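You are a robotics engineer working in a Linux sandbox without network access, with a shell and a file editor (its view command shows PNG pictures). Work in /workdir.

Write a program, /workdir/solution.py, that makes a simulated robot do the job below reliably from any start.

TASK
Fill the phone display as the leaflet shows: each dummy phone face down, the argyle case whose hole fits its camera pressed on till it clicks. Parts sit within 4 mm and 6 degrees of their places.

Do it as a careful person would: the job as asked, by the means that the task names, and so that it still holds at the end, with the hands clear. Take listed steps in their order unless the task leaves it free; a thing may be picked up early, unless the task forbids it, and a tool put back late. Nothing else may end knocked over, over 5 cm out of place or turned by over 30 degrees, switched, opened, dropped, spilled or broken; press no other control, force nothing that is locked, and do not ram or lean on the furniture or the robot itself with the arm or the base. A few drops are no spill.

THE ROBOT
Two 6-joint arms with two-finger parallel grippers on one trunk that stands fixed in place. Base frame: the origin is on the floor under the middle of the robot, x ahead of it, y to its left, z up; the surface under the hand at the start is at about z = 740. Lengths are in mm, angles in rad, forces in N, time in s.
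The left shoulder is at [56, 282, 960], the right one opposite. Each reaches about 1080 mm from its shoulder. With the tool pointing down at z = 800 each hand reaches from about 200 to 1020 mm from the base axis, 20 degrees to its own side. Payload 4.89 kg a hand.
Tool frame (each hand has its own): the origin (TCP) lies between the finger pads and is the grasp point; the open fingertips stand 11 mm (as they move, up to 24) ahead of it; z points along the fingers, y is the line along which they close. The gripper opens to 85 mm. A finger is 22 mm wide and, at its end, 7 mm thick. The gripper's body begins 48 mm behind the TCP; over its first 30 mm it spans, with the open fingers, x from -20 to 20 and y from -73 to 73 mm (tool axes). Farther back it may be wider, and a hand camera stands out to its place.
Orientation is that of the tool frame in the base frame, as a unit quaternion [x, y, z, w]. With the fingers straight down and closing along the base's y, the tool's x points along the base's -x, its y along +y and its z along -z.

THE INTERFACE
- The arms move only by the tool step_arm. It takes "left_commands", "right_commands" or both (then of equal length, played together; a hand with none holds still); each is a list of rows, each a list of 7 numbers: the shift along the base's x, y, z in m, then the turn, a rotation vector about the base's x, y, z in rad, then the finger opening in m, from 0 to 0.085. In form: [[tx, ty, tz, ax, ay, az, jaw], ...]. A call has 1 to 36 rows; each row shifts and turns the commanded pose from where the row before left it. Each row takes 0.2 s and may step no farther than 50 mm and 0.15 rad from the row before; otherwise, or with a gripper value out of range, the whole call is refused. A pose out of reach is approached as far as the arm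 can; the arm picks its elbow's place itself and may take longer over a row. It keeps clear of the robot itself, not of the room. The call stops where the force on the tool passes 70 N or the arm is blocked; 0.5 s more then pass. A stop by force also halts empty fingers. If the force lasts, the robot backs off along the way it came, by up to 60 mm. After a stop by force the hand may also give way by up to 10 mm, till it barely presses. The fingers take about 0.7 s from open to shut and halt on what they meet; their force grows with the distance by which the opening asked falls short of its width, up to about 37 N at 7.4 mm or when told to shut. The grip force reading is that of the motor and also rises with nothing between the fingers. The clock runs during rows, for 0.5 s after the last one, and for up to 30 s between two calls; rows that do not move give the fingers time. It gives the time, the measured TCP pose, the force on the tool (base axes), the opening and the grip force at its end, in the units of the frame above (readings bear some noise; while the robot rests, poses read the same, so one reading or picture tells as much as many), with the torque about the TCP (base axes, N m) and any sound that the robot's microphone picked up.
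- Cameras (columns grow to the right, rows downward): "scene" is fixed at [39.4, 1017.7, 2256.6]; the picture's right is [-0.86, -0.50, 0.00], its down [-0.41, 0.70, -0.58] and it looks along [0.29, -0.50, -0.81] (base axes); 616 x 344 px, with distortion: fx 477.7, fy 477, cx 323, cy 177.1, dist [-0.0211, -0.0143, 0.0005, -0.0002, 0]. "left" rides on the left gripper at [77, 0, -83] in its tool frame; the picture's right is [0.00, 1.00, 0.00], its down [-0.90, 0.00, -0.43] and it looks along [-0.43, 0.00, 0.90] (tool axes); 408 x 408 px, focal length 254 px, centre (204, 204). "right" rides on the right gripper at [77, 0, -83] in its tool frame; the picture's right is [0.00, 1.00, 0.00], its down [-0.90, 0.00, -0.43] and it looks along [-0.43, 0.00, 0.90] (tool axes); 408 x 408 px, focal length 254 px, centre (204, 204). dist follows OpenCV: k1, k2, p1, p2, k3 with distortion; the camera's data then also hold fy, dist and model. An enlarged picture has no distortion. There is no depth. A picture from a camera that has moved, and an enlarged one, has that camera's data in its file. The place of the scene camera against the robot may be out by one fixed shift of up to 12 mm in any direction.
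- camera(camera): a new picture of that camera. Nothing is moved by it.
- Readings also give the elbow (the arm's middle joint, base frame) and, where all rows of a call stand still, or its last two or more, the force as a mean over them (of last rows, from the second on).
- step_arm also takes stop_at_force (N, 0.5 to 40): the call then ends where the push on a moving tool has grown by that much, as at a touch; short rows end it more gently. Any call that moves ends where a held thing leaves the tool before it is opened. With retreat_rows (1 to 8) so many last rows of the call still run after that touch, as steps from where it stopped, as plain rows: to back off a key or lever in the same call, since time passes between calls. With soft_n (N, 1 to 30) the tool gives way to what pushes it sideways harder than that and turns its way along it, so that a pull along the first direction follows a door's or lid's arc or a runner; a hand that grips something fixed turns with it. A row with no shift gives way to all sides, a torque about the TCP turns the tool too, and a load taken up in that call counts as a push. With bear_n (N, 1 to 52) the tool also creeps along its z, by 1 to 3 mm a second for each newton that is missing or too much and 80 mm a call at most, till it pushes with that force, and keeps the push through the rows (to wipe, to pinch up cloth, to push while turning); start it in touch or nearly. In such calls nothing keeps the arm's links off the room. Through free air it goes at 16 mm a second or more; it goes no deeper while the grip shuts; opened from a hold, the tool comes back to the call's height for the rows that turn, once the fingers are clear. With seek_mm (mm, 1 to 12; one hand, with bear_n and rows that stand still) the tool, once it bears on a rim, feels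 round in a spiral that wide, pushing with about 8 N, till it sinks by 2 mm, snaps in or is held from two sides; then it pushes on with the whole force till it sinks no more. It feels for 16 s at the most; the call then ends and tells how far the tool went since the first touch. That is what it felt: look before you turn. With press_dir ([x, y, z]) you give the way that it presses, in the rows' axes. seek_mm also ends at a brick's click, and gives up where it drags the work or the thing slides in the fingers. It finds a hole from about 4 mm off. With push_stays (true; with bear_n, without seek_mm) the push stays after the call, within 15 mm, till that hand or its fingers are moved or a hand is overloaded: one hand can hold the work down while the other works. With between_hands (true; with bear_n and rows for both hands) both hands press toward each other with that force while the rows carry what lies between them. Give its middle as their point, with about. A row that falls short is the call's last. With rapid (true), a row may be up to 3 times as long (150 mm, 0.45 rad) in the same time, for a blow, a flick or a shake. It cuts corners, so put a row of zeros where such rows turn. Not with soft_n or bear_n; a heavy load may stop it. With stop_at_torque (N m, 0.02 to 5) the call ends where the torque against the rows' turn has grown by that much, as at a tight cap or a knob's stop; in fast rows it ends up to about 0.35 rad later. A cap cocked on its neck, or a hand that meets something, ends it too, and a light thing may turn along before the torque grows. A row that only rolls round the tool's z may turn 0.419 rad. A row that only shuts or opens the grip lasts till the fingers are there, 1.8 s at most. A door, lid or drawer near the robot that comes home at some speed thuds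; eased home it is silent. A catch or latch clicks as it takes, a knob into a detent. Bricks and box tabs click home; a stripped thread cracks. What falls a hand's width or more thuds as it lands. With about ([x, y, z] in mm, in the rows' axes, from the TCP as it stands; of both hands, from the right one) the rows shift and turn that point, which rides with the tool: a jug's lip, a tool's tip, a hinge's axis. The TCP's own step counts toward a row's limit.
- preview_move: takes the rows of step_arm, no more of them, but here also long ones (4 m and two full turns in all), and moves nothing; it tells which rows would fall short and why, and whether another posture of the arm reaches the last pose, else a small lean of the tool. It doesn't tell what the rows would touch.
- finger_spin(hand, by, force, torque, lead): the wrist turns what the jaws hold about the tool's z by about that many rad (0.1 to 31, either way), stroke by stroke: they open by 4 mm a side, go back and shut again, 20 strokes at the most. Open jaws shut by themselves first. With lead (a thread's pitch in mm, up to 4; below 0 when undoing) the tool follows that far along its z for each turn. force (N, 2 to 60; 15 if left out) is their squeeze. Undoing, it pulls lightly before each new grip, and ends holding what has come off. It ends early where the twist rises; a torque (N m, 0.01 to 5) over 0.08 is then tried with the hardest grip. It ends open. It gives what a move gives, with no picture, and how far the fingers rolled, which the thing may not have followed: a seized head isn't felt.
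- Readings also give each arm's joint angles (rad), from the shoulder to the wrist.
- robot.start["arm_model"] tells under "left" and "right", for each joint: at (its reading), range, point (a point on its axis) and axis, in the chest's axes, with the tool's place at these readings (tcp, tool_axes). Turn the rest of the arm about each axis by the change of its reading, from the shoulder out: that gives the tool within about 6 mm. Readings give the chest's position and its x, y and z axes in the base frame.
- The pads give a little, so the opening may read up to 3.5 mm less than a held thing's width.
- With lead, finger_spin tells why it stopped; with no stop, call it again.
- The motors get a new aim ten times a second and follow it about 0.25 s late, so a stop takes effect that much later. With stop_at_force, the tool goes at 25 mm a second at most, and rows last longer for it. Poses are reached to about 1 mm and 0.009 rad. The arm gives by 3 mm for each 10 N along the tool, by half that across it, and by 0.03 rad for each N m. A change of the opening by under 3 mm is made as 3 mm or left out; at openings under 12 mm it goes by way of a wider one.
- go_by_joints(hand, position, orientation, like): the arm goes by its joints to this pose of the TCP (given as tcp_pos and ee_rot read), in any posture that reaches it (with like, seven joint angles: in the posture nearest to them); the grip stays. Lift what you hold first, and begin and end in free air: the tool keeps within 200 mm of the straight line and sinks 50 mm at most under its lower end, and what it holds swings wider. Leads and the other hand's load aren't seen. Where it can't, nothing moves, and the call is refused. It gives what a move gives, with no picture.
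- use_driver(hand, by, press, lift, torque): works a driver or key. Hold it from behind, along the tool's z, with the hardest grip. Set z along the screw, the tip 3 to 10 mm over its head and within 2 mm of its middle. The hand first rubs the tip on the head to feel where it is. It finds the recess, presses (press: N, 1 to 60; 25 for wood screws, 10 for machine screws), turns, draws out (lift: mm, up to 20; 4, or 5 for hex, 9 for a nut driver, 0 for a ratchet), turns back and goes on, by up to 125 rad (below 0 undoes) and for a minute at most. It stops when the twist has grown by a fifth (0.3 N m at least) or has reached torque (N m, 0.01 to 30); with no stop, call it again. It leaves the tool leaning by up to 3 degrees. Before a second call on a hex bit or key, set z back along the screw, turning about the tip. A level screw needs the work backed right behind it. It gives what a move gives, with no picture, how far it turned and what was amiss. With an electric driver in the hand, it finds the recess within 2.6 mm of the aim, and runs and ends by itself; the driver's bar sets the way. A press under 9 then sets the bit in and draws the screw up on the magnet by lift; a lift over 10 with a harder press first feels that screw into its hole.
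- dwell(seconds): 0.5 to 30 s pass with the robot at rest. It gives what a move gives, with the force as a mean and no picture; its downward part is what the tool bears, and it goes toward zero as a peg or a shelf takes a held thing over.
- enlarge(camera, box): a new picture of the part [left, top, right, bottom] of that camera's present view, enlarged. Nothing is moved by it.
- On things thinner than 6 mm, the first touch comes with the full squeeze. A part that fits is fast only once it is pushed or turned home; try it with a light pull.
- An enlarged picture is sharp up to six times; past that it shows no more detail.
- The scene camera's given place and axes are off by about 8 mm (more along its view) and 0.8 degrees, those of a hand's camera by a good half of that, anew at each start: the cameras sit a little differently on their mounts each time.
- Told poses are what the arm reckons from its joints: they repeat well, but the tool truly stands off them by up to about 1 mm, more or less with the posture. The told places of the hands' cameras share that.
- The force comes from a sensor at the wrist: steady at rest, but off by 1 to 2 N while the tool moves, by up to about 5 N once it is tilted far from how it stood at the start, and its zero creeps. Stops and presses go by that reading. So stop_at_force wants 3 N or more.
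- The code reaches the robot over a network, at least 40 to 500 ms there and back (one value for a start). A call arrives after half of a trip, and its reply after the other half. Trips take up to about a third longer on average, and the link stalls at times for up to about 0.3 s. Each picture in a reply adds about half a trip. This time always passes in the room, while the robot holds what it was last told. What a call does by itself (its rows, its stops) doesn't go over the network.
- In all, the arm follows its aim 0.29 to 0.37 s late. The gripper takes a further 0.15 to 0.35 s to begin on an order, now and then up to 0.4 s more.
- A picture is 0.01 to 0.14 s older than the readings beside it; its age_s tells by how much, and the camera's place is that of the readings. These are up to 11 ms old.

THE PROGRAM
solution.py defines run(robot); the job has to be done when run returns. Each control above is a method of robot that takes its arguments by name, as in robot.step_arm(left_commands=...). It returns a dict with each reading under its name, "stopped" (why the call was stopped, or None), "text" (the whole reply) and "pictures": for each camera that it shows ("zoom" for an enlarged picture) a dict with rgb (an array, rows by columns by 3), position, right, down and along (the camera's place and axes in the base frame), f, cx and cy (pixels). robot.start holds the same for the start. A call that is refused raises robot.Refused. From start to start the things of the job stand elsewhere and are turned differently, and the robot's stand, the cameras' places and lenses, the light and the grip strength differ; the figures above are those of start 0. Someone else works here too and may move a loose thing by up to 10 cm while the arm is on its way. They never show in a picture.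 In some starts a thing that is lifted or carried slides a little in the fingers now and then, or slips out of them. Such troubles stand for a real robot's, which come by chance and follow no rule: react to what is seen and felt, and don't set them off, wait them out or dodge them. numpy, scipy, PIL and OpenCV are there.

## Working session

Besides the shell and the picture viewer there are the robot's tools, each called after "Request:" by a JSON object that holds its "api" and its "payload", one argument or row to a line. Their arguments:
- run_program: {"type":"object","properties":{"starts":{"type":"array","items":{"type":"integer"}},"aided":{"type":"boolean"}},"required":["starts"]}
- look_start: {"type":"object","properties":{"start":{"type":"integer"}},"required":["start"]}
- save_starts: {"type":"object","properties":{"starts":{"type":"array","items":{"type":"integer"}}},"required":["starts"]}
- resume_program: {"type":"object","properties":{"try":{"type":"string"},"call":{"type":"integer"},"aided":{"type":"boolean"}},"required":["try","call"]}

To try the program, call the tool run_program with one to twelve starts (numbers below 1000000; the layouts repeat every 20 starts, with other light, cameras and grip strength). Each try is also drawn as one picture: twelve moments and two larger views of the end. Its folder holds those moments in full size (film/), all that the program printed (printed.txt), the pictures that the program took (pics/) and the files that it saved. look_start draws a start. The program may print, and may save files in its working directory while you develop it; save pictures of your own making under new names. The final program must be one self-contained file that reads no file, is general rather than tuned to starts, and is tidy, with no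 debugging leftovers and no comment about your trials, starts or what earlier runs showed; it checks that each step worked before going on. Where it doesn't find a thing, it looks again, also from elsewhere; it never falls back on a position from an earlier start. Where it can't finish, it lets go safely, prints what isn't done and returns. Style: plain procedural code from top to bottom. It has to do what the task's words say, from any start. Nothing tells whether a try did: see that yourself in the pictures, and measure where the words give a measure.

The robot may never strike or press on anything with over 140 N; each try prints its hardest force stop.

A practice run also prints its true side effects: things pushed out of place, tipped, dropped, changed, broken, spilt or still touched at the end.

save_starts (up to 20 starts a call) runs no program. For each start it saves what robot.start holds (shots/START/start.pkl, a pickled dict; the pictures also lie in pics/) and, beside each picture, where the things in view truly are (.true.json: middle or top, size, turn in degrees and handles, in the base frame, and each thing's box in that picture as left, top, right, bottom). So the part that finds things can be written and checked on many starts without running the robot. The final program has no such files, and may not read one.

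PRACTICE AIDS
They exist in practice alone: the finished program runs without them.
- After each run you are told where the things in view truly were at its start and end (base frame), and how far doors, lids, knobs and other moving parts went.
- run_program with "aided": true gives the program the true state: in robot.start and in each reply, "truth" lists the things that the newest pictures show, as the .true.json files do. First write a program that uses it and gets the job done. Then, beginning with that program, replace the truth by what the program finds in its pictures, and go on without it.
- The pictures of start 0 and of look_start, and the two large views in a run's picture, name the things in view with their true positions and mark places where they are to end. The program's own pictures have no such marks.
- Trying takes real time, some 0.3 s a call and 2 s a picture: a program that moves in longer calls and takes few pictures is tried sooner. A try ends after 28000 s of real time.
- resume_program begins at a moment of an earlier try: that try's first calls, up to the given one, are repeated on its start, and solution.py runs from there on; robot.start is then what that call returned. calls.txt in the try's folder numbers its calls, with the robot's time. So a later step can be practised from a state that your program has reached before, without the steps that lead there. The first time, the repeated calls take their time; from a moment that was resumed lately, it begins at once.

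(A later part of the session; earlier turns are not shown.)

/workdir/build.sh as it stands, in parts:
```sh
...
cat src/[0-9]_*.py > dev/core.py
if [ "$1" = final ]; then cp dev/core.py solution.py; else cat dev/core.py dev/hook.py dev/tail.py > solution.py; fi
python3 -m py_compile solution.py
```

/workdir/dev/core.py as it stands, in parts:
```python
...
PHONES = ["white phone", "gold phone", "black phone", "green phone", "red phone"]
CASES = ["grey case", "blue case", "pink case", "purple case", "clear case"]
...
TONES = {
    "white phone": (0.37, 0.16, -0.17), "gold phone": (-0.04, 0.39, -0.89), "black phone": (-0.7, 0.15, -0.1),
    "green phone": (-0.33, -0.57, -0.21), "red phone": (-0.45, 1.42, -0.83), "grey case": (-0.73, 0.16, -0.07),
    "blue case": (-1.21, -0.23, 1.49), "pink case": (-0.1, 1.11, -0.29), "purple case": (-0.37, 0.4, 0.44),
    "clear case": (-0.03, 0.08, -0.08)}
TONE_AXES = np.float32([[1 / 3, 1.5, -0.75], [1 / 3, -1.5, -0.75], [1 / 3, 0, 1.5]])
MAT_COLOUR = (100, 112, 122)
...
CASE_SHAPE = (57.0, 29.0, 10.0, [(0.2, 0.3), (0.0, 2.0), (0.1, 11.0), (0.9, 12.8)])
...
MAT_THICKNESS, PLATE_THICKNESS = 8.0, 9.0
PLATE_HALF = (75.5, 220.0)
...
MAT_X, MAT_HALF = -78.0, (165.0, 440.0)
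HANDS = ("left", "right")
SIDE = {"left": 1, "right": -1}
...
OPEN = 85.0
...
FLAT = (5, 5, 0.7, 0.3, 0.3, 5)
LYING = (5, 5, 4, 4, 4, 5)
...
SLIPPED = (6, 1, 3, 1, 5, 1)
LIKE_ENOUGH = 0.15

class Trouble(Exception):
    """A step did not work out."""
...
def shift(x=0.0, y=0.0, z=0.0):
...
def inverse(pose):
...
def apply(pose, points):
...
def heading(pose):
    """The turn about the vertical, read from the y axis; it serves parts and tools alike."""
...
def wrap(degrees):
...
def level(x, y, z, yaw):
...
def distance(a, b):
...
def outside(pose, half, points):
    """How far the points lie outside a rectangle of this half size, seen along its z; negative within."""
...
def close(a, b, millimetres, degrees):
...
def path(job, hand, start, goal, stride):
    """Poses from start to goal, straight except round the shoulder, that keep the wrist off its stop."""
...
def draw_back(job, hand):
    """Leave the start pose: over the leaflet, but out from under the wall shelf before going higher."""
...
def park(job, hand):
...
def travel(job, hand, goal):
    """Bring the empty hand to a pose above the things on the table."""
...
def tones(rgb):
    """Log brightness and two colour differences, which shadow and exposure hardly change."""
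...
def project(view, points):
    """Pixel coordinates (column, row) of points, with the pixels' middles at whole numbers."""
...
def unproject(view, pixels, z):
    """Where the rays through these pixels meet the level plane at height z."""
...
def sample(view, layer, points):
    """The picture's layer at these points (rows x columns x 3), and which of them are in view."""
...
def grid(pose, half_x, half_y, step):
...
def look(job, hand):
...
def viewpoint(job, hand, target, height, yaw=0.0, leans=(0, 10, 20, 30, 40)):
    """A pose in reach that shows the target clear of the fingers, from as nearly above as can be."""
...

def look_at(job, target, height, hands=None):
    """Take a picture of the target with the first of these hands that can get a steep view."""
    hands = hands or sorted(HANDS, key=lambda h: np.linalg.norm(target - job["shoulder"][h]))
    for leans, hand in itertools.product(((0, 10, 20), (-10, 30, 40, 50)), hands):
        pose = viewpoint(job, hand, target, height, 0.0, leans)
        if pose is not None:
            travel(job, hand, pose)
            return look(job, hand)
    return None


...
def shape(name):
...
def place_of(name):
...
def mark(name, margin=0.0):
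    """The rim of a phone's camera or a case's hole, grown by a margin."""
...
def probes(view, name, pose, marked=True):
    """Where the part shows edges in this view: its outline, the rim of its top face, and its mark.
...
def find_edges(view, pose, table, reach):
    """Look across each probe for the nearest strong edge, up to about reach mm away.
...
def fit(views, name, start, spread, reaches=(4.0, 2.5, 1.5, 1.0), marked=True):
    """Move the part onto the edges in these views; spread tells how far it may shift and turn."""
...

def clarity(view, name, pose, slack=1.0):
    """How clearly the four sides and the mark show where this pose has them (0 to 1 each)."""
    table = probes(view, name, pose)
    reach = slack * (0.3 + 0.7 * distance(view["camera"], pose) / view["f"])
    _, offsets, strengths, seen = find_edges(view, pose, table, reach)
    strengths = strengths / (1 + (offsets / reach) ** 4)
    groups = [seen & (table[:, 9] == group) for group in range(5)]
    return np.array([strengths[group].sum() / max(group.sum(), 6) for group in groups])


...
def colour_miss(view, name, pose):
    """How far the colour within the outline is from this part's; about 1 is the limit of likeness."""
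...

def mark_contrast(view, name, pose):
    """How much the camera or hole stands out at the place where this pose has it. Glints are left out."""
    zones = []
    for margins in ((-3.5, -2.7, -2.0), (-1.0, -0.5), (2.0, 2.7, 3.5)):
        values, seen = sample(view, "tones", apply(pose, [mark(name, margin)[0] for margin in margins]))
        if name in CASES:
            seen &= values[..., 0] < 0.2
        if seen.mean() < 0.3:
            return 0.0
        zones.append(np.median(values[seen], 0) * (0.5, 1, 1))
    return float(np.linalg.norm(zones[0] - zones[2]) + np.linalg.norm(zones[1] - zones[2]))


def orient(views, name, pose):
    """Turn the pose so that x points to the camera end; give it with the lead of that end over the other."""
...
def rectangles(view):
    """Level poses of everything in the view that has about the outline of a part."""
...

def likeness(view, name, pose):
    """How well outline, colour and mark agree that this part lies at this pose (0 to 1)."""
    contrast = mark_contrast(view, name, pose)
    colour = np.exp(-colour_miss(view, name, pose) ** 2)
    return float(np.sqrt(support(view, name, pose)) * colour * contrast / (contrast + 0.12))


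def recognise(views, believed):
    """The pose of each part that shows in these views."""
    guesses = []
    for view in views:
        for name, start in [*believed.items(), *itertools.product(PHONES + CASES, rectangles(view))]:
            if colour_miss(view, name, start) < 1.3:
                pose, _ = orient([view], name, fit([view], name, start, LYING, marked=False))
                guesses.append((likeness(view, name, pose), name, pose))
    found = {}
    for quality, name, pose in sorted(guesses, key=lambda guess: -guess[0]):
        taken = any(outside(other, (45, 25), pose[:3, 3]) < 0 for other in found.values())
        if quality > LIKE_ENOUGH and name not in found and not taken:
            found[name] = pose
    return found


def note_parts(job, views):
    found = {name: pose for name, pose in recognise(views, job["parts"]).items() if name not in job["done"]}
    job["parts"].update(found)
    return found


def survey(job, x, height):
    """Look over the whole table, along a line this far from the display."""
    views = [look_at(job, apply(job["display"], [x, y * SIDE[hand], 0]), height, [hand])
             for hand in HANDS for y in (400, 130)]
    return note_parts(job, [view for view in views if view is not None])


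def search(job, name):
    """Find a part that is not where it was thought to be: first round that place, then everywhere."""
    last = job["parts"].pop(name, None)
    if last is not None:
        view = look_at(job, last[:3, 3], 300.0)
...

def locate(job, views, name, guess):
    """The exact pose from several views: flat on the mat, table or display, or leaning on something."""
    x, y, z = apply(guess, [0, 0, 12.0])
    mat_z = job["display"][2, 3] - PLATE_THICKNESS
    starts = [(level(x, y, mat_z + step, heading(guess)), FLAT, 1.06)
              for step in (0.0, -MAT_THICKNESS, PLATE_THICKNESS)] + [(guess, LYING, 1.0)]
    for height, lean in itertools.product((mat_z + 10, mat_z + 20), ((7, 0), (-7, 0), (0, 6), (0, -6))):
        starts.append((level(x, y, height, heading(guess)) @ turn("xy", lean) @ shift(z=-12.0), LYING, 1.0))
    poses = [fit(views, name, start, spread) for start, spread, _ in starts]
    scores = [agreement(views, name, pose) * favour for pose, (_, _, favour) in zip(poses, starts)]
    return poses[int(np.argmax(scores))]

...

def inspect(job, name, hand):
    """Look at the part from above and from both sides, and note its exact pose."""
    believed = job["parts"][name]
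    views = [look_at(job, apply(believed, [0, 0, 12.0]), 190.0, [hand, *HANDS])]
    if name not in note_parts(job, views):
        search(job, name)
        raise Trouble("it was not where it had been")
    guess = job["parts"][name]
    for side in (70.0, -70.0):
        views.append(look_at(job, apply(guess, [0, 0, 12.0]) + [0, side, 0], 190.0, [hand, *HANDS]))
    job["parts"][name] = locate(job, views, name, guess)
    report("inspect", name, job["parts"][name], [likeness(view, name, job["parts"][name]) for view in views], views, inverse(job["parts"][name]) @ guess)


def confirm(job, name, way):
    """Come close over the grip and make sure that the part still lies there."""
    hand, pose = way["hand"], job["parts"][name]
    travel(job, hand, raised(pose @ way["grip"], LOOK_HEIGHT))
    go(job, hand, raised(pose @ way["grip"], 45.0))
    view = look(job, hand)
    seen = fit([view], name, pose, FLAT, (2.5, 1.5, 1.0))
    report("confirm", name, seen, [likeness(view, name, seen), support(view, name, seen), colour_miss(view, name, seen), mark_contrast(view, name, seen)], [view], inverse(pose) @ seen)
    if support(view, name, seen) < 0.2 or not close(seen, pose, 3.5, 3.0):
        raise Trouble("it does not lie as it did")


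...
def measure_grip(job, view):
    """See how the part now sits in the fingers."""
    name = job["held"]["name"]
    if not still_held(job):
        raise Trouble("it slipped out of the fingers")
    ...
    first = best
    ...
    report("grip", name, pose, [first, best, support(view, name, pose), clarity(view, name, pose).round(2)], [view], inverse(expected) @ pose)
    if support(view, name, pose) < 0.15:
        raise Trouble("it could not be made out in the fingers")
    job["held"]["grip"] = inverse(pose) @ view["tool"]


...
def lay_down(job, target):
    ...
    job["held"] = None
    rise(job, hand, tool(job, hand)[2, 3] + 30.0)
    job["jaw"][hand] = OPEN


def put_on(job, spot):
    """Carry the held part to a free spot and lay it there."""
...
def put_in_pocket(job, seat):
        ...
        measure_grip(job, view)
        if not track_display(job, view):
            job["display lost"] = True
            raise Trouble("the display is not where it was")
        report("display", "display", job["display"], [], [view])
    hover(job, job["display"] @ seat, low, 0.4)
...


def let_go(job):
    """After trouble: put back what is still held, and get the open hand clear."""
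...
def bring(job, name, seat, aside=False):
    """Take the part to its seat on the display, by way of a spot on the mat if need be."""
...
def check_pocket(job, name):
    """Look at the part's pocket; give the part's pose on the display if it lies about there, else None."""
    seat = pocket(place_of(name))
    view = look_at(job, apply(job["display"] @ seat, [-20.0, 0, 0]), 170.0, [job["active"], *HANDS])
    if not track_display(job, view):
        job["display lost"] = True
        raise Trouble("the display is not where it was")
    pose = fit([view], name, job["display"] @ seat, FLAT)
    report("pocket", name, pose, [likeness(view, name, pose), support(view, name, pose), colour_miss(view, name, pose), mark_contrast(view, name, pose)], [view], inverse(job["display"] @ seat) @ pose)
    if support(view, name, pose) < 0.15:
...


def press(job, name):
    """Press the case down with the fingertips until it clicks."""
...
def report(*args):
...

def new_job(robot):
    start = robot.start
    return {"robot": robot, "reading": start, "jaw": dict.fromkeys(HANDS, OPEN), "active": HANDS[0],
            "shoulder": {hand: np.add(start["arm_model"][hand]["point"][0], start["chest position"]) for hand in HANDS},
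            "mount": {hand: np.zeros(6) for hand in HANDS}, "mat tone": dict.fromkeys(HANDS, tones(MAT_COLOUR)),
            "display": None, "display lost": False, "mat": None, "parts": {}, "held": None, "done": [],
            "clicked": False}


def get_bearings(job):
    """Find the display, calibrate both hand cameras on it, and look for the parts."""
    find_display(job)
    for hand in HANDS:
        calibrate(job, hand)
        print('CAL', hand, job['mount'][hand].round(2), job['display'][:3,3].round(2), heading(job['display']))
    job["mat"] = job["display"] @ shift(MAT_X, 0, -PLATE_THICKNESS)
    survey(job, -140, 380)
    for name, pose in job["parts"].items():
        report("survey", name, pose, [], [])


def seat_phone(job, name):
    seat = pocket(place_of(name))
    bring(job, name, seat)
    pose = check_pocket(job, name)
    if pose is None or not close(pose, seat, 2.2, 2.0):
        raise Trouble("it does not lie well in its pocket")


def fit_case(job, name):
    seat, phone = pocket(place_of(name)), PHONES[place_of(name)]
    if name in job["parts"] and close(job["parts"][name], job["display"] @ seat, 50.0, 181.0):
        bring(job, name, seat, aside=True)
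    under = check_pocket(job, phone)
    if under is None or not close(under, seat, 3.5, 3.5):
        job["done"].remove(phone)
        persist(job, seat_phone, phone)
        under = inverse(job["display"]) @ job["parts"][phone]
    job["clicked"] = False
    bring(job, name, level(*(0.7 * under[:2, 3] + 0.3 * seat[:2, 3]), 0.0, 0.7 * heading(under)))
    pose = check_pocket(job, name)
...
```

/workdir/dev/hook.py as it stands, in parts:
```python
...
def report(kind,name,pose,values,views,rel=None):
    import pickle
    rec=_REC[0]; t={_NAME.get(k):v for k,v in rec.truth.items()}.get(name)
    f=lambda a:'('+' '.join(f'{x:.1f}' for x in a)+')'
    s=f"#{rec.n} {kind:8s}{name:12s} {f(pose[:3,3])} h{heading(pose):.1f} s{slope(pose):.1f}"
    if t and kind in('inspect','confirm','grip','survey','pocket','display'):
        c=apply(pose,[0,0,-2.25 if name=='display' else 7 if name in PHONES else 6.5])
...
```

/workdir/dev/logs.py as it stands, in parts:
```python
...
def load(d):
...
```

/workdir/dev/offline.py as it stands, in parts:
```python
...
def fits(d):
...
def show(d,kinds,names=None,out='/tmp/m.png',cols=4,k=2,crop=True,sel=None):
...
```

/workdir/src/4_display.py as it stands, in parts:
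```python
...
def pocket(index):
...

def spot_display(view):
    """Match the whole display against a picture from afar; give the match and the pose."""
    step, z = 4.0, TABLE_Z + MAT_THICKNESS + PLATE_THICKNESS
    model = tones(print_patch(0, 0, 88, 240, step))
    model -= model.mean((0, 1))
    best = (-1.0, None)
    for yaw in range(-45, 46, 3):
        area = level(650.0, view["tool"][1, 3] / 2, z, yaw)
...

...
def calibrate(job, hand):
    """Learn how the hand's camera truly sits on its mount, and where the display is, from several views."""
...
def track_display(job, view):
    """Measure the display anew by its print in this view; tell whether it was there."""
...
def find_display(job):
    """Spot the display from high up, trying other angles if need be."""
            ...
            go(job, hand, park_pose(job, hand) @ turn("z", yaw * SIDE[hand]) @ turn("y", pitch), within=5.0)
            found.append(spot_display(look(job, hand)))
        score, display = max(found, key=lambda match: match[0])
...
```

```bash
cd /workdir && cat > /tmp/ev.py <<'E'
import sys,pickle; sys.path.insert(0,'/workdir/dev')
import offline as O, core as C, numpy as np, cv2
def unpack(v):
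    v['rgb']=v['rgb'].astype(np.float32); v['smooth']=cv2.GaussianBlur(v['rgb'],(0,0),0.6); v['tones']=C.tones(v['smooth'])-v['mat']; return v
def feats(v,name,pose):
    table=C.probes(v,name,pose); f={}
    for slack in (1.0,1.8):
        reach=slack*(0.3+0.7*C.distance(v['camera'],pose)/v['f'])
        _,off,st,seen=C.find_edges(v,pose,table,reach)
        st=st/(1+(off/reach)**4)
        f[slack]=[st[seen&(table[:,9]==g)] for g in range(5)]
    f['n']=[(table[:,9]==g).sum() for g in range(5)]
    values,seen=C.sample(v,'tones',C.grid(pose@C.shift(z=12.0),49,22,3.0))
    f['vals']=values[seen]; f['seen']=seen.mean()
    f['mark']=C.mark_contrast(v,name,pose); f['miss']=C.colour_miss(v,name,pose); f['old']=C.likeness(v,name,pose)
    return f
R=[]
for p in ('/tmp/setA.pkl','/tmp/setB.pkl'):
    for d,v,G,truth in pickle.load(open(p,'rb')):
        v=unpack(v)
        for name,pose,e,dh in G:
            f=feats(v,name,pose); f.update(d=d,call=v['call'],name=name,pose=pose,e=e,dh=dh,h=v['camera'][2,3]-750); R.append(f)
pickle.dump(R,open('/tmp/R.pkl','wb')); print(len(R))
E
python3 /tmp/ev.py
cat > /tmp/ev2.py <<'E'
import sys,pickle; sys.path.insert(0,'/workdir/dev')
import core as C, numpy as np
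R=pickle.load(open('/tmp/R.pkl','rb'))
def sides(f,slack,q): return np.array([np.quantile(np.r_[s,np.zeros(max(0,5-len(s)))],q) if q else s.sum()/max(len(s),6) for s in f[slack][:4]])
def frac(f):
    w=np.array(C.TONES[f['name']]); a=np.r_[0.3+0.35*abs(w[0]),[0.05+0.3*np.linalg.norm(w[1:])]*2]
    return np.mean(np.linalg.norm((f['vals']-w)/a,axis=1)<1.3)
def unif(f):
    m=np.median(f['vals'],0); a=np.r_[0.35,[0.06+0.25*np.linalg.norm(m[1:])]*2]
    return np.mean(np.linalg.norm((f['vals']-m)/a,axis=1)<1)
S={'old':lambda f:f['old'],
 'min mean1.8':lambda f:sides(f,1.8,0).min(),
 'min med1.8':lambda f:sides(f,1.8,.5).min(),
 'min q35 1.8':lambda f:sides(f,1.8,.35).min(),
 'geo med1.8':lambda f:np.prod(sides(f,1.8,.5))**.25,
 'geo q35 1.8':lambda f:np.prod(sides(f,1.8,.35))**.25,
 'geo q35 1':lambda f:np.prod(sides(f,1.0,.35))**.25,
 'frac':frac,'unif':unif}
if __name__=='__main__':
  for name in C.PHONES+C.CASES:
    T=[f for f in R if f['name']==name and f['e']<4 and f['dh']<4 and f['seen']>.97 and min(len(s)/n for s,n in zip(f[1.8],f['n']))>.7]
    F=[f for f in R if f['name']==name and (f['e']>8 or 10<f['dh']<170)]
    print(name,len(T),len(F),' | '.join(f"{k} {np.quantile([s(f) for f in T],.02):.2f}/{np.median([s(f) for f in T]):.2f} v {np.quantile([s(f) for f in F],.97):.2f}/{max(s(f) for f in F):.2f}" for k,s in S.items()))
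E
python3 /tmp/ev2.py
```

```text
7084
white phone 18 2444 old 0.53/0.68 v 0.28/0.41 | min mean1.8 0.35/0.60 v 0.27/0.58 | min med1.8 0.35/0.66 v 0.22/0.55 | min q35 1.8 0.07/0.53 v 0.13/0.53 | geo med1.8 0.60/0.71 v 0.38/0.65 | geo q35 1.8 0.18/0.66 v 0.28/0.60 | geo q35 1 0.17/0.66 v 0.18/0.58 | frac 0.97/0.98 v 1.00/1.00 | unif 0.97/0.98 v 0.99/1.00
gold phone 9 1361 old 0.53/0.73 v 0.21/0.38 | min mean1.8 0.53/0.72 v 0.21/0.36 | min med1.8 0.57/0.72 v 0.15/0.33 | min q35 1.8 0.54/0.67 v 0.12/0.30 | geo med1.8 0.65/0.76 v 0.31/0.60 | geo q35 1.8 0.63/0.74 v 0.27/0.47 | geo q35 1 0.48/0.71 v 0.18/0.40 | frac 0.96/0.97 v 1.00/1.00 | unif 0.85/0.94 v 1.00/1.00
black phone 26 685 old 0.40/0.61 v 0.31/0.50 | min mean1.8 0.57/0.73 v 0.46/0.61 | min med1.8 0.59/0.73 v 0.47/0.70 | min q35 1.8 0.50/0.71 v 0.34/0.62 | geo med1.8 0.70/0.78 v 0.63/0.77 | geo q35 1.8 0.68/0.76 v 0.56/0.66 | geo q35 1 0.34/0.76 v 0.42/0.59 | frac 0.94/0.97 v 0.93/0.98 | unif 0.78/0.91 v 0.95/0.97
green phone 12 96 old 0.64/0.74 v 0.33/0.53 | min mean1.8 0.44/0.73 v 0.28/0.31 | min med1.8 0.44/0.75 v 0.25/0.34 | min q35 1.8 0.14/0.72 v 0.17/0.28 | geo med1.8 0.66/0.77 v 0.53/0.57 | geo q35 1.8 0.16/0.76 v 0.49/0.52 | geo q35 1 0.12/0.75 v 0.37/0.50 | frac 0.82/0.92 v 0.87/0.91 | unif 0.71/0.83 v 0.82/0.87
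red phone 15 185 old 0.60/0.83 v 0.33/0.43 | min mean1.8 0.60/0.82 v 0.37/0.46 | min med1.8 0.73/0.82 v 0.31/0.54 | min q35 1.8 0.67/0.81 v 0.16/0.28 | geo med1.8 0.82/0.87 v 0.56/0.69 | geo q35 1.8 0.80/0.86 v 0.37/0.50 | geo q35 1 0.61/0.85 v 0.29/0.34 | frac 0.87/0.93 v 0.92/0.96 | unif 0.76/0.82 v 0.94/0.96
grey case 27 597 old 0.46/0.56 v 0.31/0.46 | min mean1.8 0.49/0.66 v 0.49/0.75 | min med1.8 0.49/0.68 v 0.53/0.78 | min q35 1.8 0.44/0.66 v 0.38/0.76 | geo med1.8 0.65/0.71 v 0.72/0.82 | geo q35 1.8 0.62/0.70 v 0.67/0.81 | geo q35 1 0.00/0.67 v 0.44/0.75 | frac 0.87/0.95 v 0.96/0.99 | unif 0.80/0.91 v 0.90/0.97
blue case 16 82 old 0.77/0.84 v 0.42/0.43 | min mean1.8 0.67/0.77 v 0.27/0.35 | min med1.8 0.67/0.80 v 0.26/0.34 | min q35 1.8 0.63/0.76 v 0.22/0.25 | geo med1.8 0.81/0.85 v 0.48/0.67 | geo q35 1.8 0.79/0.84 v 0.39/0.62 | geo q35 1 0.70/0.82 v 0.27/0.53 | frac 0.88/0.95 v 0.82/0.84 | unif 0.73/0.91 v 0.79/0.83
pink case 25 224 old 0.71/0.79 v 0.43/0.47 | min mean1.8 0.72/0.78 v 0.33/0.77 | min med1.8 0.72/0.78 v 0.25/0.82 | min q35 1.8 0.72/0.78 v 0.15/0.74 | geo med1.8 0.76/0.80 v 0.52/0.86 | geo q35 1.8 0.75/0.79 v 0.46/0.83 | geo q35 1 0.75/0.79 v 0.38/0.63 | frac 0.85/0.91 v 0.79/0.89 | unif 0.82/0.89 v 0.79/0.89
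purple case 32 134 old 0.60/0.71 v 0.32/0.36 | min mean1.8 0.45/0.64 v 0.23/0.27 | min med1.8 0.53/0.67 v 0.13/0.17 | min q35 1.8 0.41/0.65 v 0.10/0.11 | geo med1.8 0.62/0.69 v 0.35/0.42 | geo q35 1.8 0.56/0.68 v 0.26/0.31 | geo q35 1 0.31/0.67 v 0.17/0.23 | frac 0.84/0.94 v 0.79/0.90 | unif 0.82/0.92 v 0.78/0.88
clear case 23 1034 old 0.31/0.40 v 0.20/0.37 | min mean1.8 0.23/0.44 v 0.24/0.32 | min med1.8 0.23/0.43 v 0.16/0.24 | min q35 1.8 0.19/0.40 v 0.12/0.18 | geo med1.8 0.42/0.50 v 0.26/0.39 | geo q35 1.8 0.36/0.48 v 0.18/0.26 | geo q35 1 0.10/0.46 v 0.10/0.17 | frac 0.90/0.98 v 0.83/0.99 | unif 0.89/0.96 v 0.82/0.98
```

```bash
cd /workdir && cat > /tmp/ev3.py <<'E'
import sys,pickle; sys.path.insert(0,'/tmp')
from ev2 import *
TR={}
for p in ('/tmp/setA.pkl','/tmp/setB.pkl'):
    for d,v,G,truth in pickle.load(open(p,'rb')): TR[d,v['call']]=truth
def other(f): return any(n!='display' and np.linalg.norm(p[:2,3]-f['pose'][:2,3])<8 and abs(C.wrap(2*(C.heading(p)-C.heading(f['pose']))))<16 for n,p in TR[f['d'],f['call']].items())
def sup(f):
    s=sides(f,1.8,.5); return np.sqrt(s.min()*np.prod(s)**.25)
def sup2(f):
    s=sides(f,1.8,.5); return np.prod(s)**.25
def like(f): return sup(f)*np.exp(-f['miss']**2/2)*f['mark']/(f['mark']+.05)
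for name in C.PHONES+C.CASES:
    T=[f for f in R if f['name']==name and f['e']<4 and f['dh']<4 and f['seen']>.97 and min(len(s)/n for s,n in zip(f[1.8],f['n']))>.7]
    F=[f for f in R if f['name']==name and not other(f)]
    X=[f for f in R if f['name']==name and other(f) and f['e']>8]
    print(name,len(T),len(F),len(X))
    for s in (sup,like): print('   ',np.sort([s(f) for f in T])[:3].round(2),np.median([s(f) for f in T]).round(2),'false',np.sort([s(f) for f in F])[-4:].round(2),'other',np.sort([s(f) for f in X])[-2:].round(2))
    b=max(F,key=like); print('     top false',b['d'],b['call'],b['pose'][:3,3].round(),round(b['e']),sides(b,1.8,.5).round(2),'| worst true',[(w['d'],w['call'],sides(w,1.8,.5).round(2),round(w['mark'],2),round(w['miss'],2)) for w in [min(T,key=like)]])
E
python3 /tmp/ev3.py
```

```text
white phone 18 2436 8
    [0.36 0.63 0.63] 0.67 false [0.51 0.51 0.51 0.53] other [0.58 0.6 ]
    [0.32 0.54 0.55] 0.62 false [0.33 0.34 0.35 0.35] other [0.05 0.1 ]
     top false runs/011_start8 34 [603.  30. 740.] 296 [0.67 0.43 0.76 0.47] | worst true [('runs/016_start9', 244, array([0.72, 0.23, 0.79, 0.76]), 0.37, 0.05)]
gold phone 9 1361 0
    [0.61 0.62 0.63] 0.74 false [0.32 0.38 0.43 0.45] other []
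    [0.5  0.52 0.55] 0.7 false [0.19 0.21 0.21 0.34] other []
     top false runs/016_start9 244 [614. 204. 750.] 34 [0.33 0.77 0.48 0.78] | worst true [('runs/016_start9', 90, array([0.57, 0.78, 0.62, 0.62]), 1.75, 0.57)]
black phone 26 638 47
    [0.63 0.69 0.7 ] 0.75 false [0.6  0.62 0.62 0.73] other [0.61 0.66]
    [0.47 0.51 0.52] 0.64 false [0.41 0.46 0.51 0.53] other [0.23 0.26]
     top false runs/016_start9 244 [560. 115. 750.] 20 [0.58 0.77 0.59 0.73] | worst true [('runs/011_start7', 37, array([0.7 , 0.74, 0.72, 0.69]), 0.32, 0.7)]
green phone 12 96 0
    [0.48 0.73 0.74] 0.76 false [0.35 0.38 0.39 0.43] other []
    [0.44 0.67 0.67] 0.69 false [0.21 0.25 0.26 0.27] other []
     top false runs/016_start9 244 [613.  29. 752.] 34 [0.34 0.77 0.42 0.8 ] | worst true [('runs/016_start9', 253, array([0.77, 0.75, 0.37, 0.76]), 0.95, 0.25)]
red phone 15 176 9
    [0.77 0.79 0.8 ] 0.84 false [0.4  0.41 0.41 0.54] other [0.54 0.61]
    [0.66 0.68 0.68] 0.78 false [0.25 0.26 0.3  0.3 ] other [0.17 0.23]
     top false runs/016_start9 185 [441. 333. 748.] 38 [0.43 0.7  0.81 0.88] | worst true [('runs/016_start9', 57, array([0.88, 0.88, 0.88, 0.74]), 2.4, 0.57)]
grey case 27 567 30
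    [0.56 0.57 0.62] 0.69 false [0.56 0.58 0.63 0.68] other [0.8 0.8]
    [0.44 0.47 0.51] 0.58 false [0.38 0.43 0.45 0.48] other [0.37 0.38]
     top false runs/016_start9 345 [562. 112. 742.] 174 [0.82 0.84 0.54 0.81] | worst true [('runs/011_start7', 39, array([0.64, 0.75, 0.5 , 0.71]), 0.2, 0.23)]
blue case 16 82 0
    [0.73 0.74 0.79] 0.82 false [0.33 0.34 0.38 0.47] other []
    [0.71 0.72 0.75] 0.79 false [0.21 0.22 0.27 0.37] other []
     top false runs/016_start9 370 [555. 209. 746.] 26 [0.34 0.9  0.76 0.87] | worst true [('runs/010_start1', 39, array([0.88, 0.66, 0.87, 0.87]), 2.57, 0.17)]
pink case 25 221 4
    [0.75 0.75 0.75] 0.79 false [0.47 0.49 0.5  0.51] other [0.58 0.84]
    [0.7  0.71 0.71] 0.74 false [0.19 0.19 0.2  0.37] other [0.21 0.32]
     top false runs/016_start9 380 [555. 121. 747.] 25 [0.75 0.6  0.39 0.81] | worst true [('runs/011_start6', 37, array([0.73, 0.78, 0.79, 0.78]), 1.22, 0.19)]
purple case 32 134 0
    [0.54 0.59 0.61] 0.68 false [0.21 0.22 0.24 0.25] other []
    [0.51 0.55 0.56] 0.64 false [0.14 0.15 0.18 0.18] other []
     top false runs/011_start11 39 [ 368. -139.  747.] 35 [0.21 0.29 0.17 0.63] | worst true [('runs/011_start7', 39, array([0.68, 0.57, 0.49, 0.67]), 0.77, 0.11)]
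clear case 23 1034 0
    [0.3  0.32 0.38] 0.48 false [0.23 0.25 0.26 0.26] other []
    [0.23 0.25 0.27] 0.36 false [0.12 0.13 0.14 0.17] other []
     top false runs/011_start11 39 [404.  22. 748.] 11 [0.54 0.16 0.49 0.18] | worst true [('runs/016_start9', 260, array([0.5 , 0.22, 0.62, 0.42]), 0.21, 0.32)]
```

```bash
cd /workdir && cat > /tmp/t7.py <<'E'
import sys; sys.path.insert(0,'dev')
import offline as O, core as C, numpy as np, cv2
def med(v,name,pose):
    table=C.probes(v,name,pose); reach=1.8*(0.3+0.7*C.distance(v['camera'],pose)/v['f'])
    _,off,st,seen=C.find_edges(v,pose,table,reach); st=st/(1+(off/reach)**4)
    return np.array([np.median(np.r_[s,np.zeros(max(0,5-len(s)))]) for s in [st[seen&(table[:,9]==g)] for g in range(5)]])
last=None
for r in O.fits(sys.argv[1]):
    if r['kind'] in('confirm','grip','pocket'):
        v=r['views'][0]; val,seen=C.sample(v,'tones',C.grid(r['pose']@C.shift(z=12),45,20,3.))
        if (r['kind'],r['name'])!=last or r['kind']=='grip': print(r['n'],r['kind'],r['name'][:5],' '.join(f'{x:.2f}' for x in med(v,r['name'],r['pose'])),np.median(val[seen],0).round(2) if r['kind']!='grip' else '',end=' | ' if r['kind']!='pocket' else '\n')
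        last=(r['kind'],r['name'])
E
python3 /tmp/t7.py runs/016_start9; python3 -c "
import sys; sys.path.insert(0,'dev')
import offline as O
O.show('runs/016_start9',['grip','pocket','confirm'],['clear case','grey case'],'/tmp/m.png',5,2,True,sel=range(265,460))
"
```

```text
52 confirm white 0.09 0.11 0.08 0.11 0.08 [ 0.03  0.14 -0.17] | 71 grip white 0.09 0.59 0.49 0.74 0.84  | 73 grip white 0.14 0.70 0.51 0.59 0.78  | 75 grip white 0.77 0.64 0.52 0.62 0.68  | 84 pocket white 0.72 0.56 0.80 0.72 0.83 [ 0.26  0.15 -0.18]
96 confirm gold  0.32 0.77 0.68 0.63 0.82 [-0.44  0.39 -0.99] | 102 grip gold  0.24 0.80 0.63 0.79 0.74  | 104 grip gold  0.39 0.75 0.56 0.78 0.74  | 106 grip gold  0.19 0.78 0.58 0.76 0.74  | 115 pocket gold  0.77 0.76 0.76 0.76 0.84 [-0.05  0.41 -1.  ]
127 confirm black 0.80 0.81 0.76 0.77 0.88 [-0.82  0.15 -0.13] | 133 grip black 0.70 0.86 0.73 0.84 0.81  | 135 grip black 0.84 0.86 0.71 0.87 0.74  | 137 grip black 0.80 0.85 0.70 0.83 0.71  | 146 pocket black 0.83 0.83 0.83 0.81 0.85 [-0.85  0.15 -0.12]
158 confirm green 0.79 0.77 0.72 0.71 0.86 [-0.46 -0.57 -0.22] | 164 grip green 0.80 0.82 0.67 0.76 0.84  | 166 grip green 0.81 0.83 0.65 0.85 0.82  | 168 grip green 0.82 0.81 0.67 0.81 0.82  | 177 pocket green 0.78 0.79 0.83 0.80 0.82 [-0.42 -0.61 -0.23]
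189 confirm red p 0.88 0.88 0.83 0.85 0.87 [-0.59  1.29 -0.77] | 195 grip red p 0.87 0.89 0.68 0.86 0.77  | 197 grip red p 0.87 0.87 0.64 0.88 0.71  | 199 grip red p 0.80 0.86 0.67 0.87 0.82  | 208 pocket red p 0.87 0.85 0.87 0.87 0.87 [-0.44  1.51 -0.91]
210 pocket white 0.74 0.59 0.80 0.73 0.84 [ 0.27  0.15 -0.18]
231 confirm grey  0.13 0.37 0.30 0.30 0.11 [-0.47  0.17 -0.19] | 238 pocket white 0.75 0.58 0.80 0.71 0.84 [ 0.28  0.15 -0.18]
268 confirm grey  0.76 0.74 0.63 0.70 0.32 [-0.8   0.16 -0.08] | 274 grip grey  0.75 0.74 0.68 0.74 0.36  | 276 grip grey  0.72 0.78 0.69 0.74 0.27  | 278 grip grey  0.70 0.77 0.58 0.73 0.41  | 287 pocket grey  0.79 0.74 0.69 0.61 0.61 [-0.68  0.15 -0.06]
297 pocket gold  0.72 0.72 0.73 0.72 0.78 [-0.13  0.41 -1.04]
309 confirm blue  0.85 0.85 0.76 0.86 0.48 [-1.06 -0.23  1.41] | 315 grip blue  0.82 0.85 0.74 0.86 0.50  | 317 grip blue  0.80 0.86 0.72 0.86 0.48  | 319 grip blue  0.82 0.86 0.73 0.85 0.52  | 328 pocket blue  0.84 0.82 0.85 0.81 0.87 [-1.12 -0.32  1.74]
338 pocket black 0.77 0.76 0.78 0.72 0.81 [-0.93  0.15 -0.11]
351 confirm pink  0.80 0.81 0.76 0.81 0.80 [-0.16  1.11 -0.3 ] | 357 grip pink  0.85 0.81 0.79 0.81 0.75  | 359 grip pink  0.76 0.79 0.80 0.80 0.73  | 361 grip pink  0.78 0.80 0.81 0.78 0.74  | 370 pocket pink  0.74 0.78 0.77 0.78 0.82 [-0.04  1.12 -0.29]
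380 pocket green 0.79 0.78 0.78 0.79 0.82 [-0.43 -0.61 -0.23]
393 confirm purpl 0.72 0.69 0.56 0.67 0.68 [-0.39  0.41  0.44] | 399 grip purpl 0.70 0.70 0.62 0.70 0.67  | 401 grip purpl 0.71 0.75 0.75 0.75 0.70  | 403 grip purpl 0.74 0.74 0.74 0.74 0.68  | 411 pocket purpl 0.75 0.71 0.68 0.69 0.69 [-0.22  0.41  0.46]
421 pocket red p 0.84 0.81 0.83 0.84 0.83 [-0.51  1.52 -0.92]
433 confirm clear 0.29 0.37 0.48 0.39 0.28 [-0.05  0.08 -0.09] | 439 grip clear 0.61 0.49 0.46 0.54 0.63  | 441 grip clear 0.33 0.53 0.74 0.58 0.22  | 443 grip clear 0.22 0.48 0.76 0.60 0.38  | 450 pocket clear 0.61 0.63 0.67 0.57 0.57 [-0.05  0.51 -0.33]
```

View /tmp/m.png

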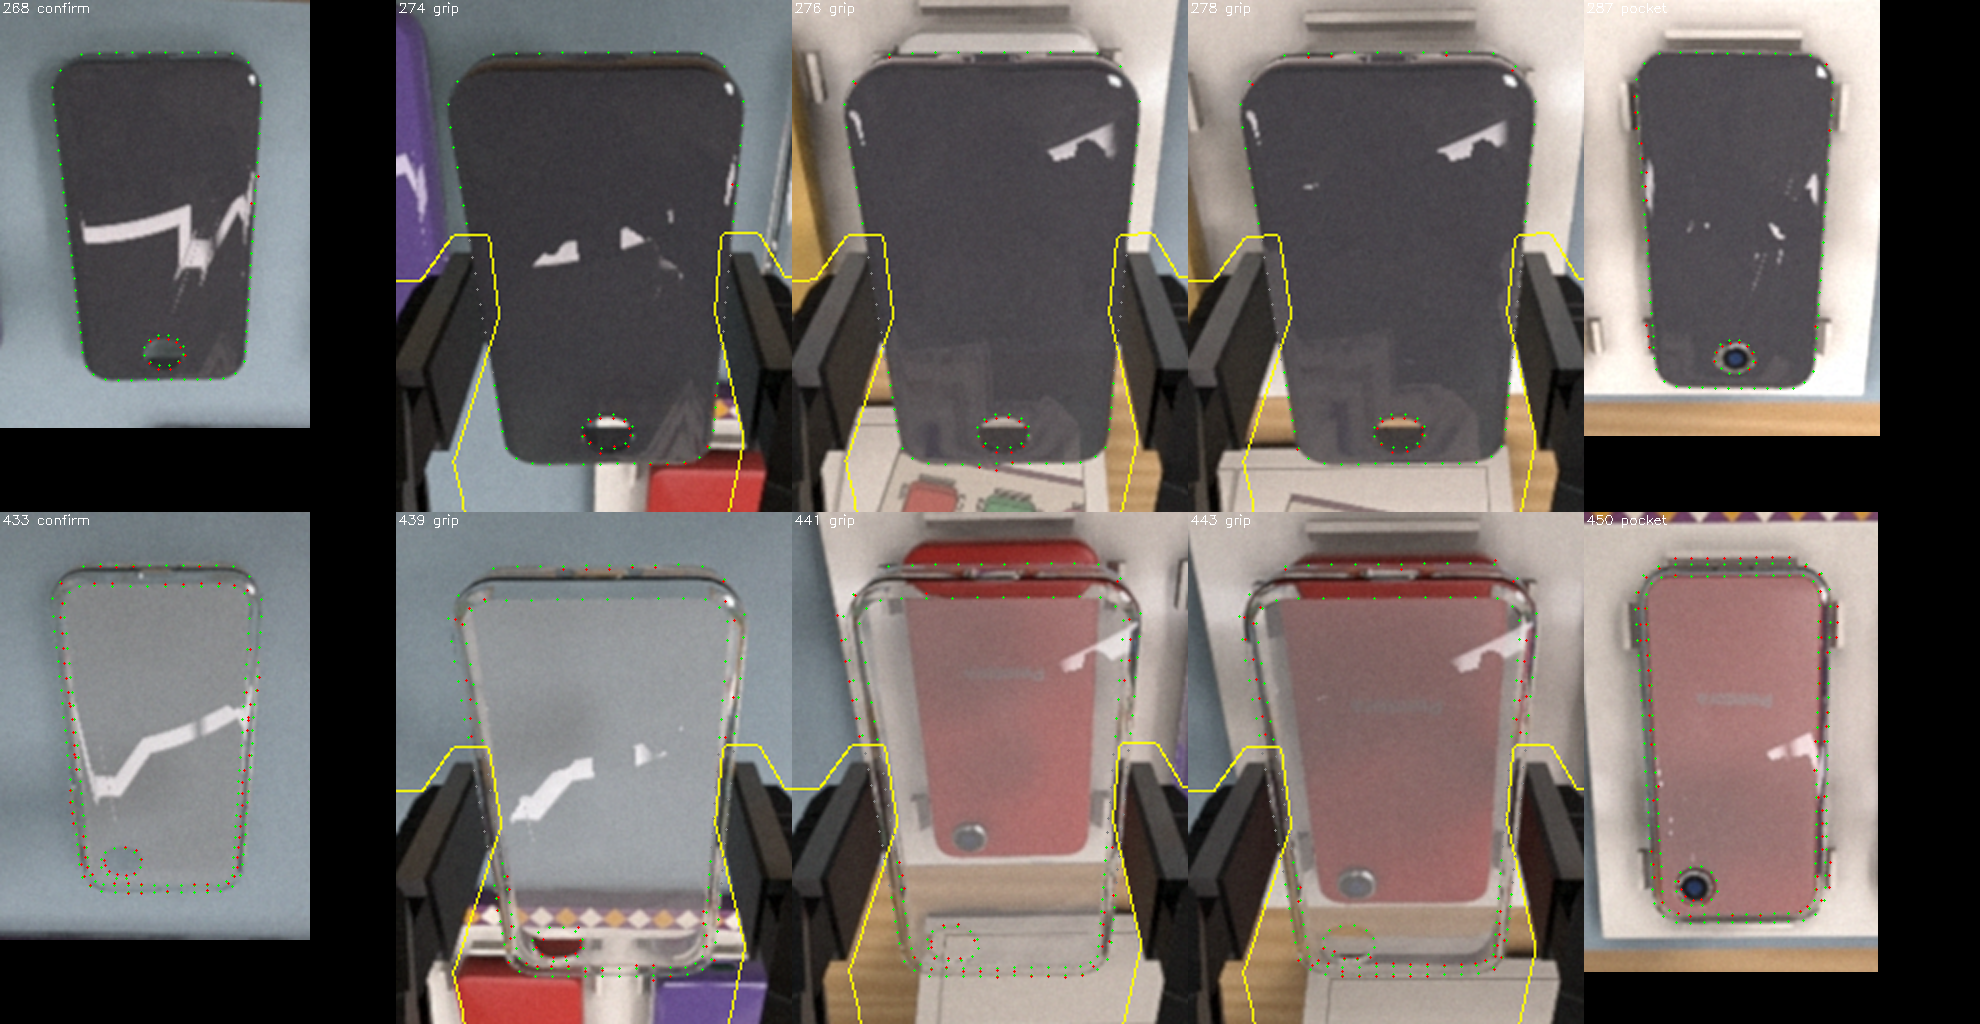

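```bash
cd /workdir && python3 - <<'E'
def sub(p,pairs):
    s=open(p).read()
    for a,b in pairs:
        assert s.count(a)==1,(p,a,s.count(a))
        s=s.replace(a,b)
    open(p,'w').write(s)
def between(p,a,b,new):
    s=open(p).read(); i=s.index(a); j=s.index(b,i) if b else len(s)
    open(p,'w').write(s[:i]+new+s[j:])

sub('src/1_head.py',[("LIKE_ENOUGH = 0.15","LIKE_ENOUGH = 0.32"),
('''TONE_AXES =''','''# The clear case takes on some of the colour of wood or of the red phone under it.
CLEAR_TINTS = [(0.0, 0.22, -0.3), (-0.05, 0.51, -0.33)]
TONE_AXES =''')])

between('src/3_views.py','def look_at(',None,'''def lookout(job, target, height, hands):
    """The first of these hands that can get a steep view of the target, with its pose; or None."""
    for leans, hand in itertools.product(((0, 10, 20), (-10, 30, 40, 50)), hands):
        pose = viewpoint(job, hand, target, height, 0.0, leans)
        if pose is not None:
            return hand, pose
    return None


def look_at(job, target, height, hand=None):
    """Take a picture of the target: with this hand if it can, else with the nearer one."""
    hands = sorted(HANDS, key=lambda h: (h != hand, np.linalg.norm(target - job["shoulder"][h])))
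    choice = lookout(job, target, height, hands)
    if choice is None:
        raise Trouble("no camera can get a view of it")
    travel(job, *choice)
    return look(job, choice[0])
''')

between('src/5_parts.py','def clarity(','def mark_contrast(','''def edge_strengths(view, name, pose, slack):
    """How strong an edge each probe in view meets where this pose has it: for the four sides and the mark."""
    table = probes(view, name, pose)
    reach = slack * (0.3 + 0.7 * distance(view["camera"], pose) / view["f"])
    _, offsets, strengths, seen = find_edges(view, pose, table, reach)
    strengths = strengths / (1 + (offsets / reach) ** 4)
    groups = [strengths[seen & (table[:, 9] == group)] for group in range(5)]
    return [np.r_[group, np.zeros(max(0, 5 - len(group)))] for group in groups]


def agreement(views, name, pose):
    """A keen measure for comparing poses that differ by little."""
    return float(np.mean([group.mean() for view in views for group in edge_strengths(view, name, pose, 1.0)]))


def clarity(view, name, pose):
    """How clearly the front, left, back and right show along most of their length (0 to about 1)."""
    allowance = 1.5 if name == "clear case" else 1.0
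    return allowance * np.array([np.median(side) for side in edge_strengths(view, name, pose, 1.8)[:4]])


def support(view, name, pose):
    sides = clarity(view, name, pose)
    return float(np.sqrt(sides.min() * sides.prod() ** 0.25))


def face(pose):
    return grid(pose @ shift(z=12.0), 45, 20, 3.0)


def colour_miss(view, name, pose):
    """How far the colour within the outline is from this part's; about 1 is the limit of likeness."""
    values, seen = sample(view, "tones", face(pose))
    if seen.mean() < 0.3:
        return np.inf
    misses = []
    for wanted in np.array([TONES[name]] + CLEAR_TINTS * (name == "clear case")):
        allowed = np.r_[0.3 + 0.35 * abs(wanted[0]), [0.05 + 0.3 * np.linalg.norm(wanted[1:])] * 2]
        misses.append(np.linalg.norm((np.median(values[seen], 0) - wanted) / allowed))
    return float(min(misses))


''')
between('src/5_parts.py','def likeness(','def locate(','''def likeness(view, name, pose):
    """How well outline, colour and mark agree that this part lies at this pose (0 to about 1)."""
    contrast = mark_contrast(view, name, pose)
    colour = np.exp(-colour_miss(view, name, pose) ** 2 / 2)
    return float(support(view, name, pose) * colour * contrast / (contrast + 0.05))


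def ground(job, pose):
    """The height of the display, the mat or the table under the middle of this pose."""
    for top, half in ((job["display"], PLATE_HALF), (job["mat"], MAT_HALF)):
        if outside(top, half, pose[:3, 3]) < 0:
            return top[2, 3]
    return job["mat"][2, 3] - MAT_THICKNESS


def at_height(view, pose, z):
    """The level pose at this height whose top shows at the same place in the view."""
    x, y, _ = unproject(view, project(view, apply(pose, [0, 0, 12.0])), z + 12.0)
    return level(x, y, z, heading(pose))


def recognise(job, views, sought):
    """The pose of each part that shows in these views: where it was, or anywhere if it is sought."""
    guesses = []
    for view in views:
        outlines = [at_height(view, pose, ground(job, pose)) for pose in rectangles(view)]
        for name, start in [*job["parts"].items(), *itertools.product(sought, outlines)]:
            if colour_miss(view, name, start) < 1.3:
                pose, _ = orient([view], name, fit([view], name, start, LYING, marked=False))
                if pose[2, 3] > ground(job, pose) - 8.0:
                    guesses.append((likeness(view, name, pose), name, pose))
    found = {}
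    for quality, name, pose in sorted(guesses, key=lambda guess: -guess[0]):
        taken = sum((outside(other, shape(name)[:2], face(pose)) < 0).mean() for other in found.values())
        if quality > LIKE_ENOUGH and name not in found and taken < 0.3:
            found[name] = pose
    return found


def note_parts(job, views):
    """Note where the loose parts lie. One that was last seen outside these views is left as it was."""
    sought = [name for name in PHONES + CASES if name not in job["done"] and (
        name not in job["parts"] or any(sample(view, "tones", face(job["parts"][name]))[1].all() for view in views))]
    found = {name: pose for name, pose in recognise(job, views, sought).items() if name in sought}
    job["parts"].update(found)
    return found


def survey(job, x, height):
    """Look over the whole table, along a line this far from the display."""
    stops = [(apply(job["display"], [x, y * SIDE[hand], 0]), hand) for hand in HANDS for y in (400, 130)]
    return note_parts(job, [look_at(job, target, height, hand) for target, hand in stops
                            if lookout(job, target, height, HANDS)])


def search(job, name):
    """Find a part that is not where it was thought to be: first round that place, then everywhere."""
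    last = job["parts"].pop(name, None)
    if last is not None:
        for offset, height in (((0, 0, 0), 300.0), ((-50, 70, 0), 250.0), ((-50, -70, 0), 250.0)):
            target = last[:3, 3] + offset
            if lookout(job, target, height, HANDS) and name in note_parts(job, [look_at(job, target, height)]):
                return
    for x, height in ((-140, 380), (-30, 330), (-190, 280)):
        if name in survey(job, x, height):
            return
    raise Trouble(f"the {name} was not found")


''')

sub('src/4_display.py',[('''    model -= model.mean((0, 1))
''','''    spots = grid(np.eye(4), 88, 240, step)
    bare = np.ones(model.shape[:2], np.uint8)
    for index in filled:
        bare[outside(pocket(index), CASE_SHAPE[:2], spots) < 6.0] = 0
    model[bare == 0] = model[bare > 0].mean(0)
'''),
("def spot_display(view):\n    \"\"\"Match the whole display against a picture from afar; give the match and the pose.\"\"\"",
 "def spot_display(view, filled):\n    \"\"\"Match the display, but for its filled pockets, against a picture from afar; give the match and the pose.\"\"\""),
("found.append(spot_display(look(job, hand)))","found.append(spot_display(look(job, hand), {place_of(name) for name in job[\"done\"]}))"),
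("for yaw in range(-45, 46, 3):","for yaw in range(-44, 45, 2):"),
])
open('src/4_display.py','a').write('''

def follow_display(job, view):
    if not track_display(job, view):
        job["display lost"] = True
        raise Trouble("the display is not where it was")


def find_display_again(job):
    """Spot the display anew after it was moved; what is seated in it has gone along."""
    for hand in HANDS:
        park(job, hand)
    find_display(job)
    follow_display(job, look_at(job, apply(job["display"], [-60.0, 0, 0]), 200.0))
    job["display lost"] = False
    job["parts"].update({name: job["display"] @ pocket(place_of(name)) for name in job["done"]})
''')

between('src/7_handling.py','def inspect(','def confirm(','''def inspect(job, name, hand):
    """Look at the part from above and from both sides, and note its exact pose."""
    views = [look_at(job, apply(job["parts"][name], [0, 0, 12.0]), 190.0, hand)]
    if name in note_parts(job, views):
        guess = job["parts"][name]
        views += [look_at(job, apply(guess, [0, 0, 12.0]) + [0, side, 0], 190.0, hand) for side in (70.0, -70.0)]
        pose, lead = orient(views, name, locate(job, views, name, guess))
        report("inspect", name, pose, [likeness(view, name, pose) for view in views] + [lead], views, inverse(pose) @ guess)
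        if np.median([likeness(view, name, pose) for view in views]) > 0.8 * LIKE_ENOUGH:
            job["parts"][name] = pose
            return
    report("missing", name, job["parts"][name], [], views)
    search(job, name)
    raise Trouble("it was not where it had been")


''')
sub('src/7_handling.py',[("if support(view, name, seen) < 0.2 or","if support(view, name, seen) < 0.25 or"),
('''    if support(view, name, pose) < 0.15:
        raise Trouble("it could not be made out in the fingers")''','''    front, left, back, right = clarity(view, name, pose)
    if min(left, right, max(front, back)) < 0.3:
        raise Trouble("it could not be made out in the fingers")'''),
('''        if not track_display(job, view):
            job["display lost"] = True
            raise Trouble("the display is not where it was")
        report("display"''','''        follow_display(job, view)
        report("display"'''),
('''170.0, [job["active"], *HANDS])
    if not track_display(job, view):
        job["display lost"] = True
        raise Trouble("the display is not where it was")
    pose = fit([view], name, job["display"] @ seat, FLAT)
''','''170.0, job["active"])
    follow_display(job, view)
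    pose, _ = orient([view], name, fit([view], name, job["display"] @ seat, FLAT))
'''),
('''    if support(view, name, pose) < 0.15:
        return None''','''    if likeness(view, name, pose) < 0.7 * LIKE_ENOUGH:
        return None'''),
('''    job["jaw"][hand] = OPEN
    if not job["clicked"]:
        raise Trouble("it did not click")
''','''    job["jaw"][hand] = OPEN
'''),
])
between('src/9_main.py','def new_job(',None,'''def new_job(robot):
    start = robot.start
    shoulders = {hand: np.add(start["arm_model"][hand]["point"][0], start["chest position"]) for hand in HANDS}
    return {"robot": robot, "reading": start, "shoulder": shoulders, "jaw": dict.fromkeys(HANDS, OPEN),
            "active": HANDS[0], "mount": {hand: np.zeros(6) for hand in HANDS},
            "mat tone": dict.fromkeys(HANDS, tones(MAT_COLOUR)), "mat": None, "display": None,
            "display lost": False, "parts": {}, "held": None, "clicked": False, "done": set()}


def get_bearings(job, _):
    """Find the display, calibrate both hand cameras on it, and look for the parts."""
    for hand in HANDS:
        park(job, hand)
    find_display(job)
    heights = []
    for hand in HANDS:
        calibrate(job, hand)
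        print('CAL', hand, job['mount'][hand].round(2), job['display'][:3,3].round(2), heading(job['display']))
        heights.append(job["display"][2, 3])
    job["mat"] = job["display"] @ shift(MAT_X, 0, np.mean(heights) - heights[-1] - PLATE_THICKNESS)
    survey(job, -140, 380)
    report("survey", "all", None, job["parts"], [])


def seated(pose, name, within):
    return pose is not None and close(pose, pocket(place_of(name)), within, within)


def seat(job, name):
    """Lay a phone, bare or in its case, in its pocket."""
    job["done"].discard(name)
    bring(job, name, pocket(place_of(name)))
    if not seated(check_pocket(job, name), name, 2.5):
        raise Trouble("it does not lie well in its pocket")
    job["done"].add(name)


def fit_case(job, name):
    """Lay the case on its phone and press it home."""
    home, phone = pocket(place_of(name)), PHONES[place_of(name)]
    in_the_way = name in job["parts"] and close(job["parts"][name], job["display"] @ home, 50.0, 181.0)
    if in_the_way:
        bring(job, name, home, aside=True)
    under = check_pocket(job, phone)
    came_along = in_the_way and under is None
    if not came_along and not seated(under, phone, 3.5):
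        find_display_again(job)
        under = check_pocket(job, phone)
        if not seated(under, phone, 3.5):
            persist(job, seat, phone)
            raise Trouble("its phone had to be seated again")
    job["clicked"] = False
    lies = home if came_along else under
    bring(job, name, level(*(0.7 * lies[:2, 3] + 0.3 * home[:2, 3]), 0.0, 0.7 * heading(lies)))
    if not seated(check_pocket(job, name), name, 4.5):
        raise Trouble("it does not lie well on its phone")
    press(job, name)
    if not (job["clicked"] or came_along):
        raise Trouble("it did not click")
    job["done"].add(name)


def check_finished(job, name):
    if name not in job["done"] or not seated(check_pocket(job, name), name, 2.5):
        seat(job, name)


def persist(job, step, name):
    """Do a step, starting it afresh after each trouble; tell whether it worked."""
    for _ in range(6):
        try:
            if job["display lost"]:
                find_display_again(job)
            step(job, name)
            return True
        except (Trouble, job["robot"].Refused) as trouble:
            print(f"{name}: {trouble}")
            let_go(job)
    return False


def run(robot):
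    job = new_job(robot)
    try:
        for hand in HANDS:
            draw_back(job, hand)
        if persist(job, get_bearings, "display"):
            for name in PHONES:
                persist(job, seat, name)
            for phone, name in zip(PHONES, CASES):
                if phone in job["done"]:
                    persist(job, fit_case, name)
            for name in [name for name in CASES if name in job["done"]]:
                persist(job, check_finished, name)
        for hand in HANDS:
            park(job, hand)
    except (Trouble, robot.Refused) as trouble:
        print(f"Stopped: {trouble}")
    missing = [name for name in PHONES + CASES if name not in job["done"]]
    print("Not done: " + ", ".join(missing) if missing else "The display is filled.")
''')
sub('dev/hook.py',[('''    import pickle
''','''    import pickle
    if name=='all':
        for n,p in values.items(): report(kind,n,p,[],[])
        return
''')])
E
./build.sh; python3 -m pyflakes dev/core.py 2>&1 | head
```

```text
python3.13: No module named pyflakes
```

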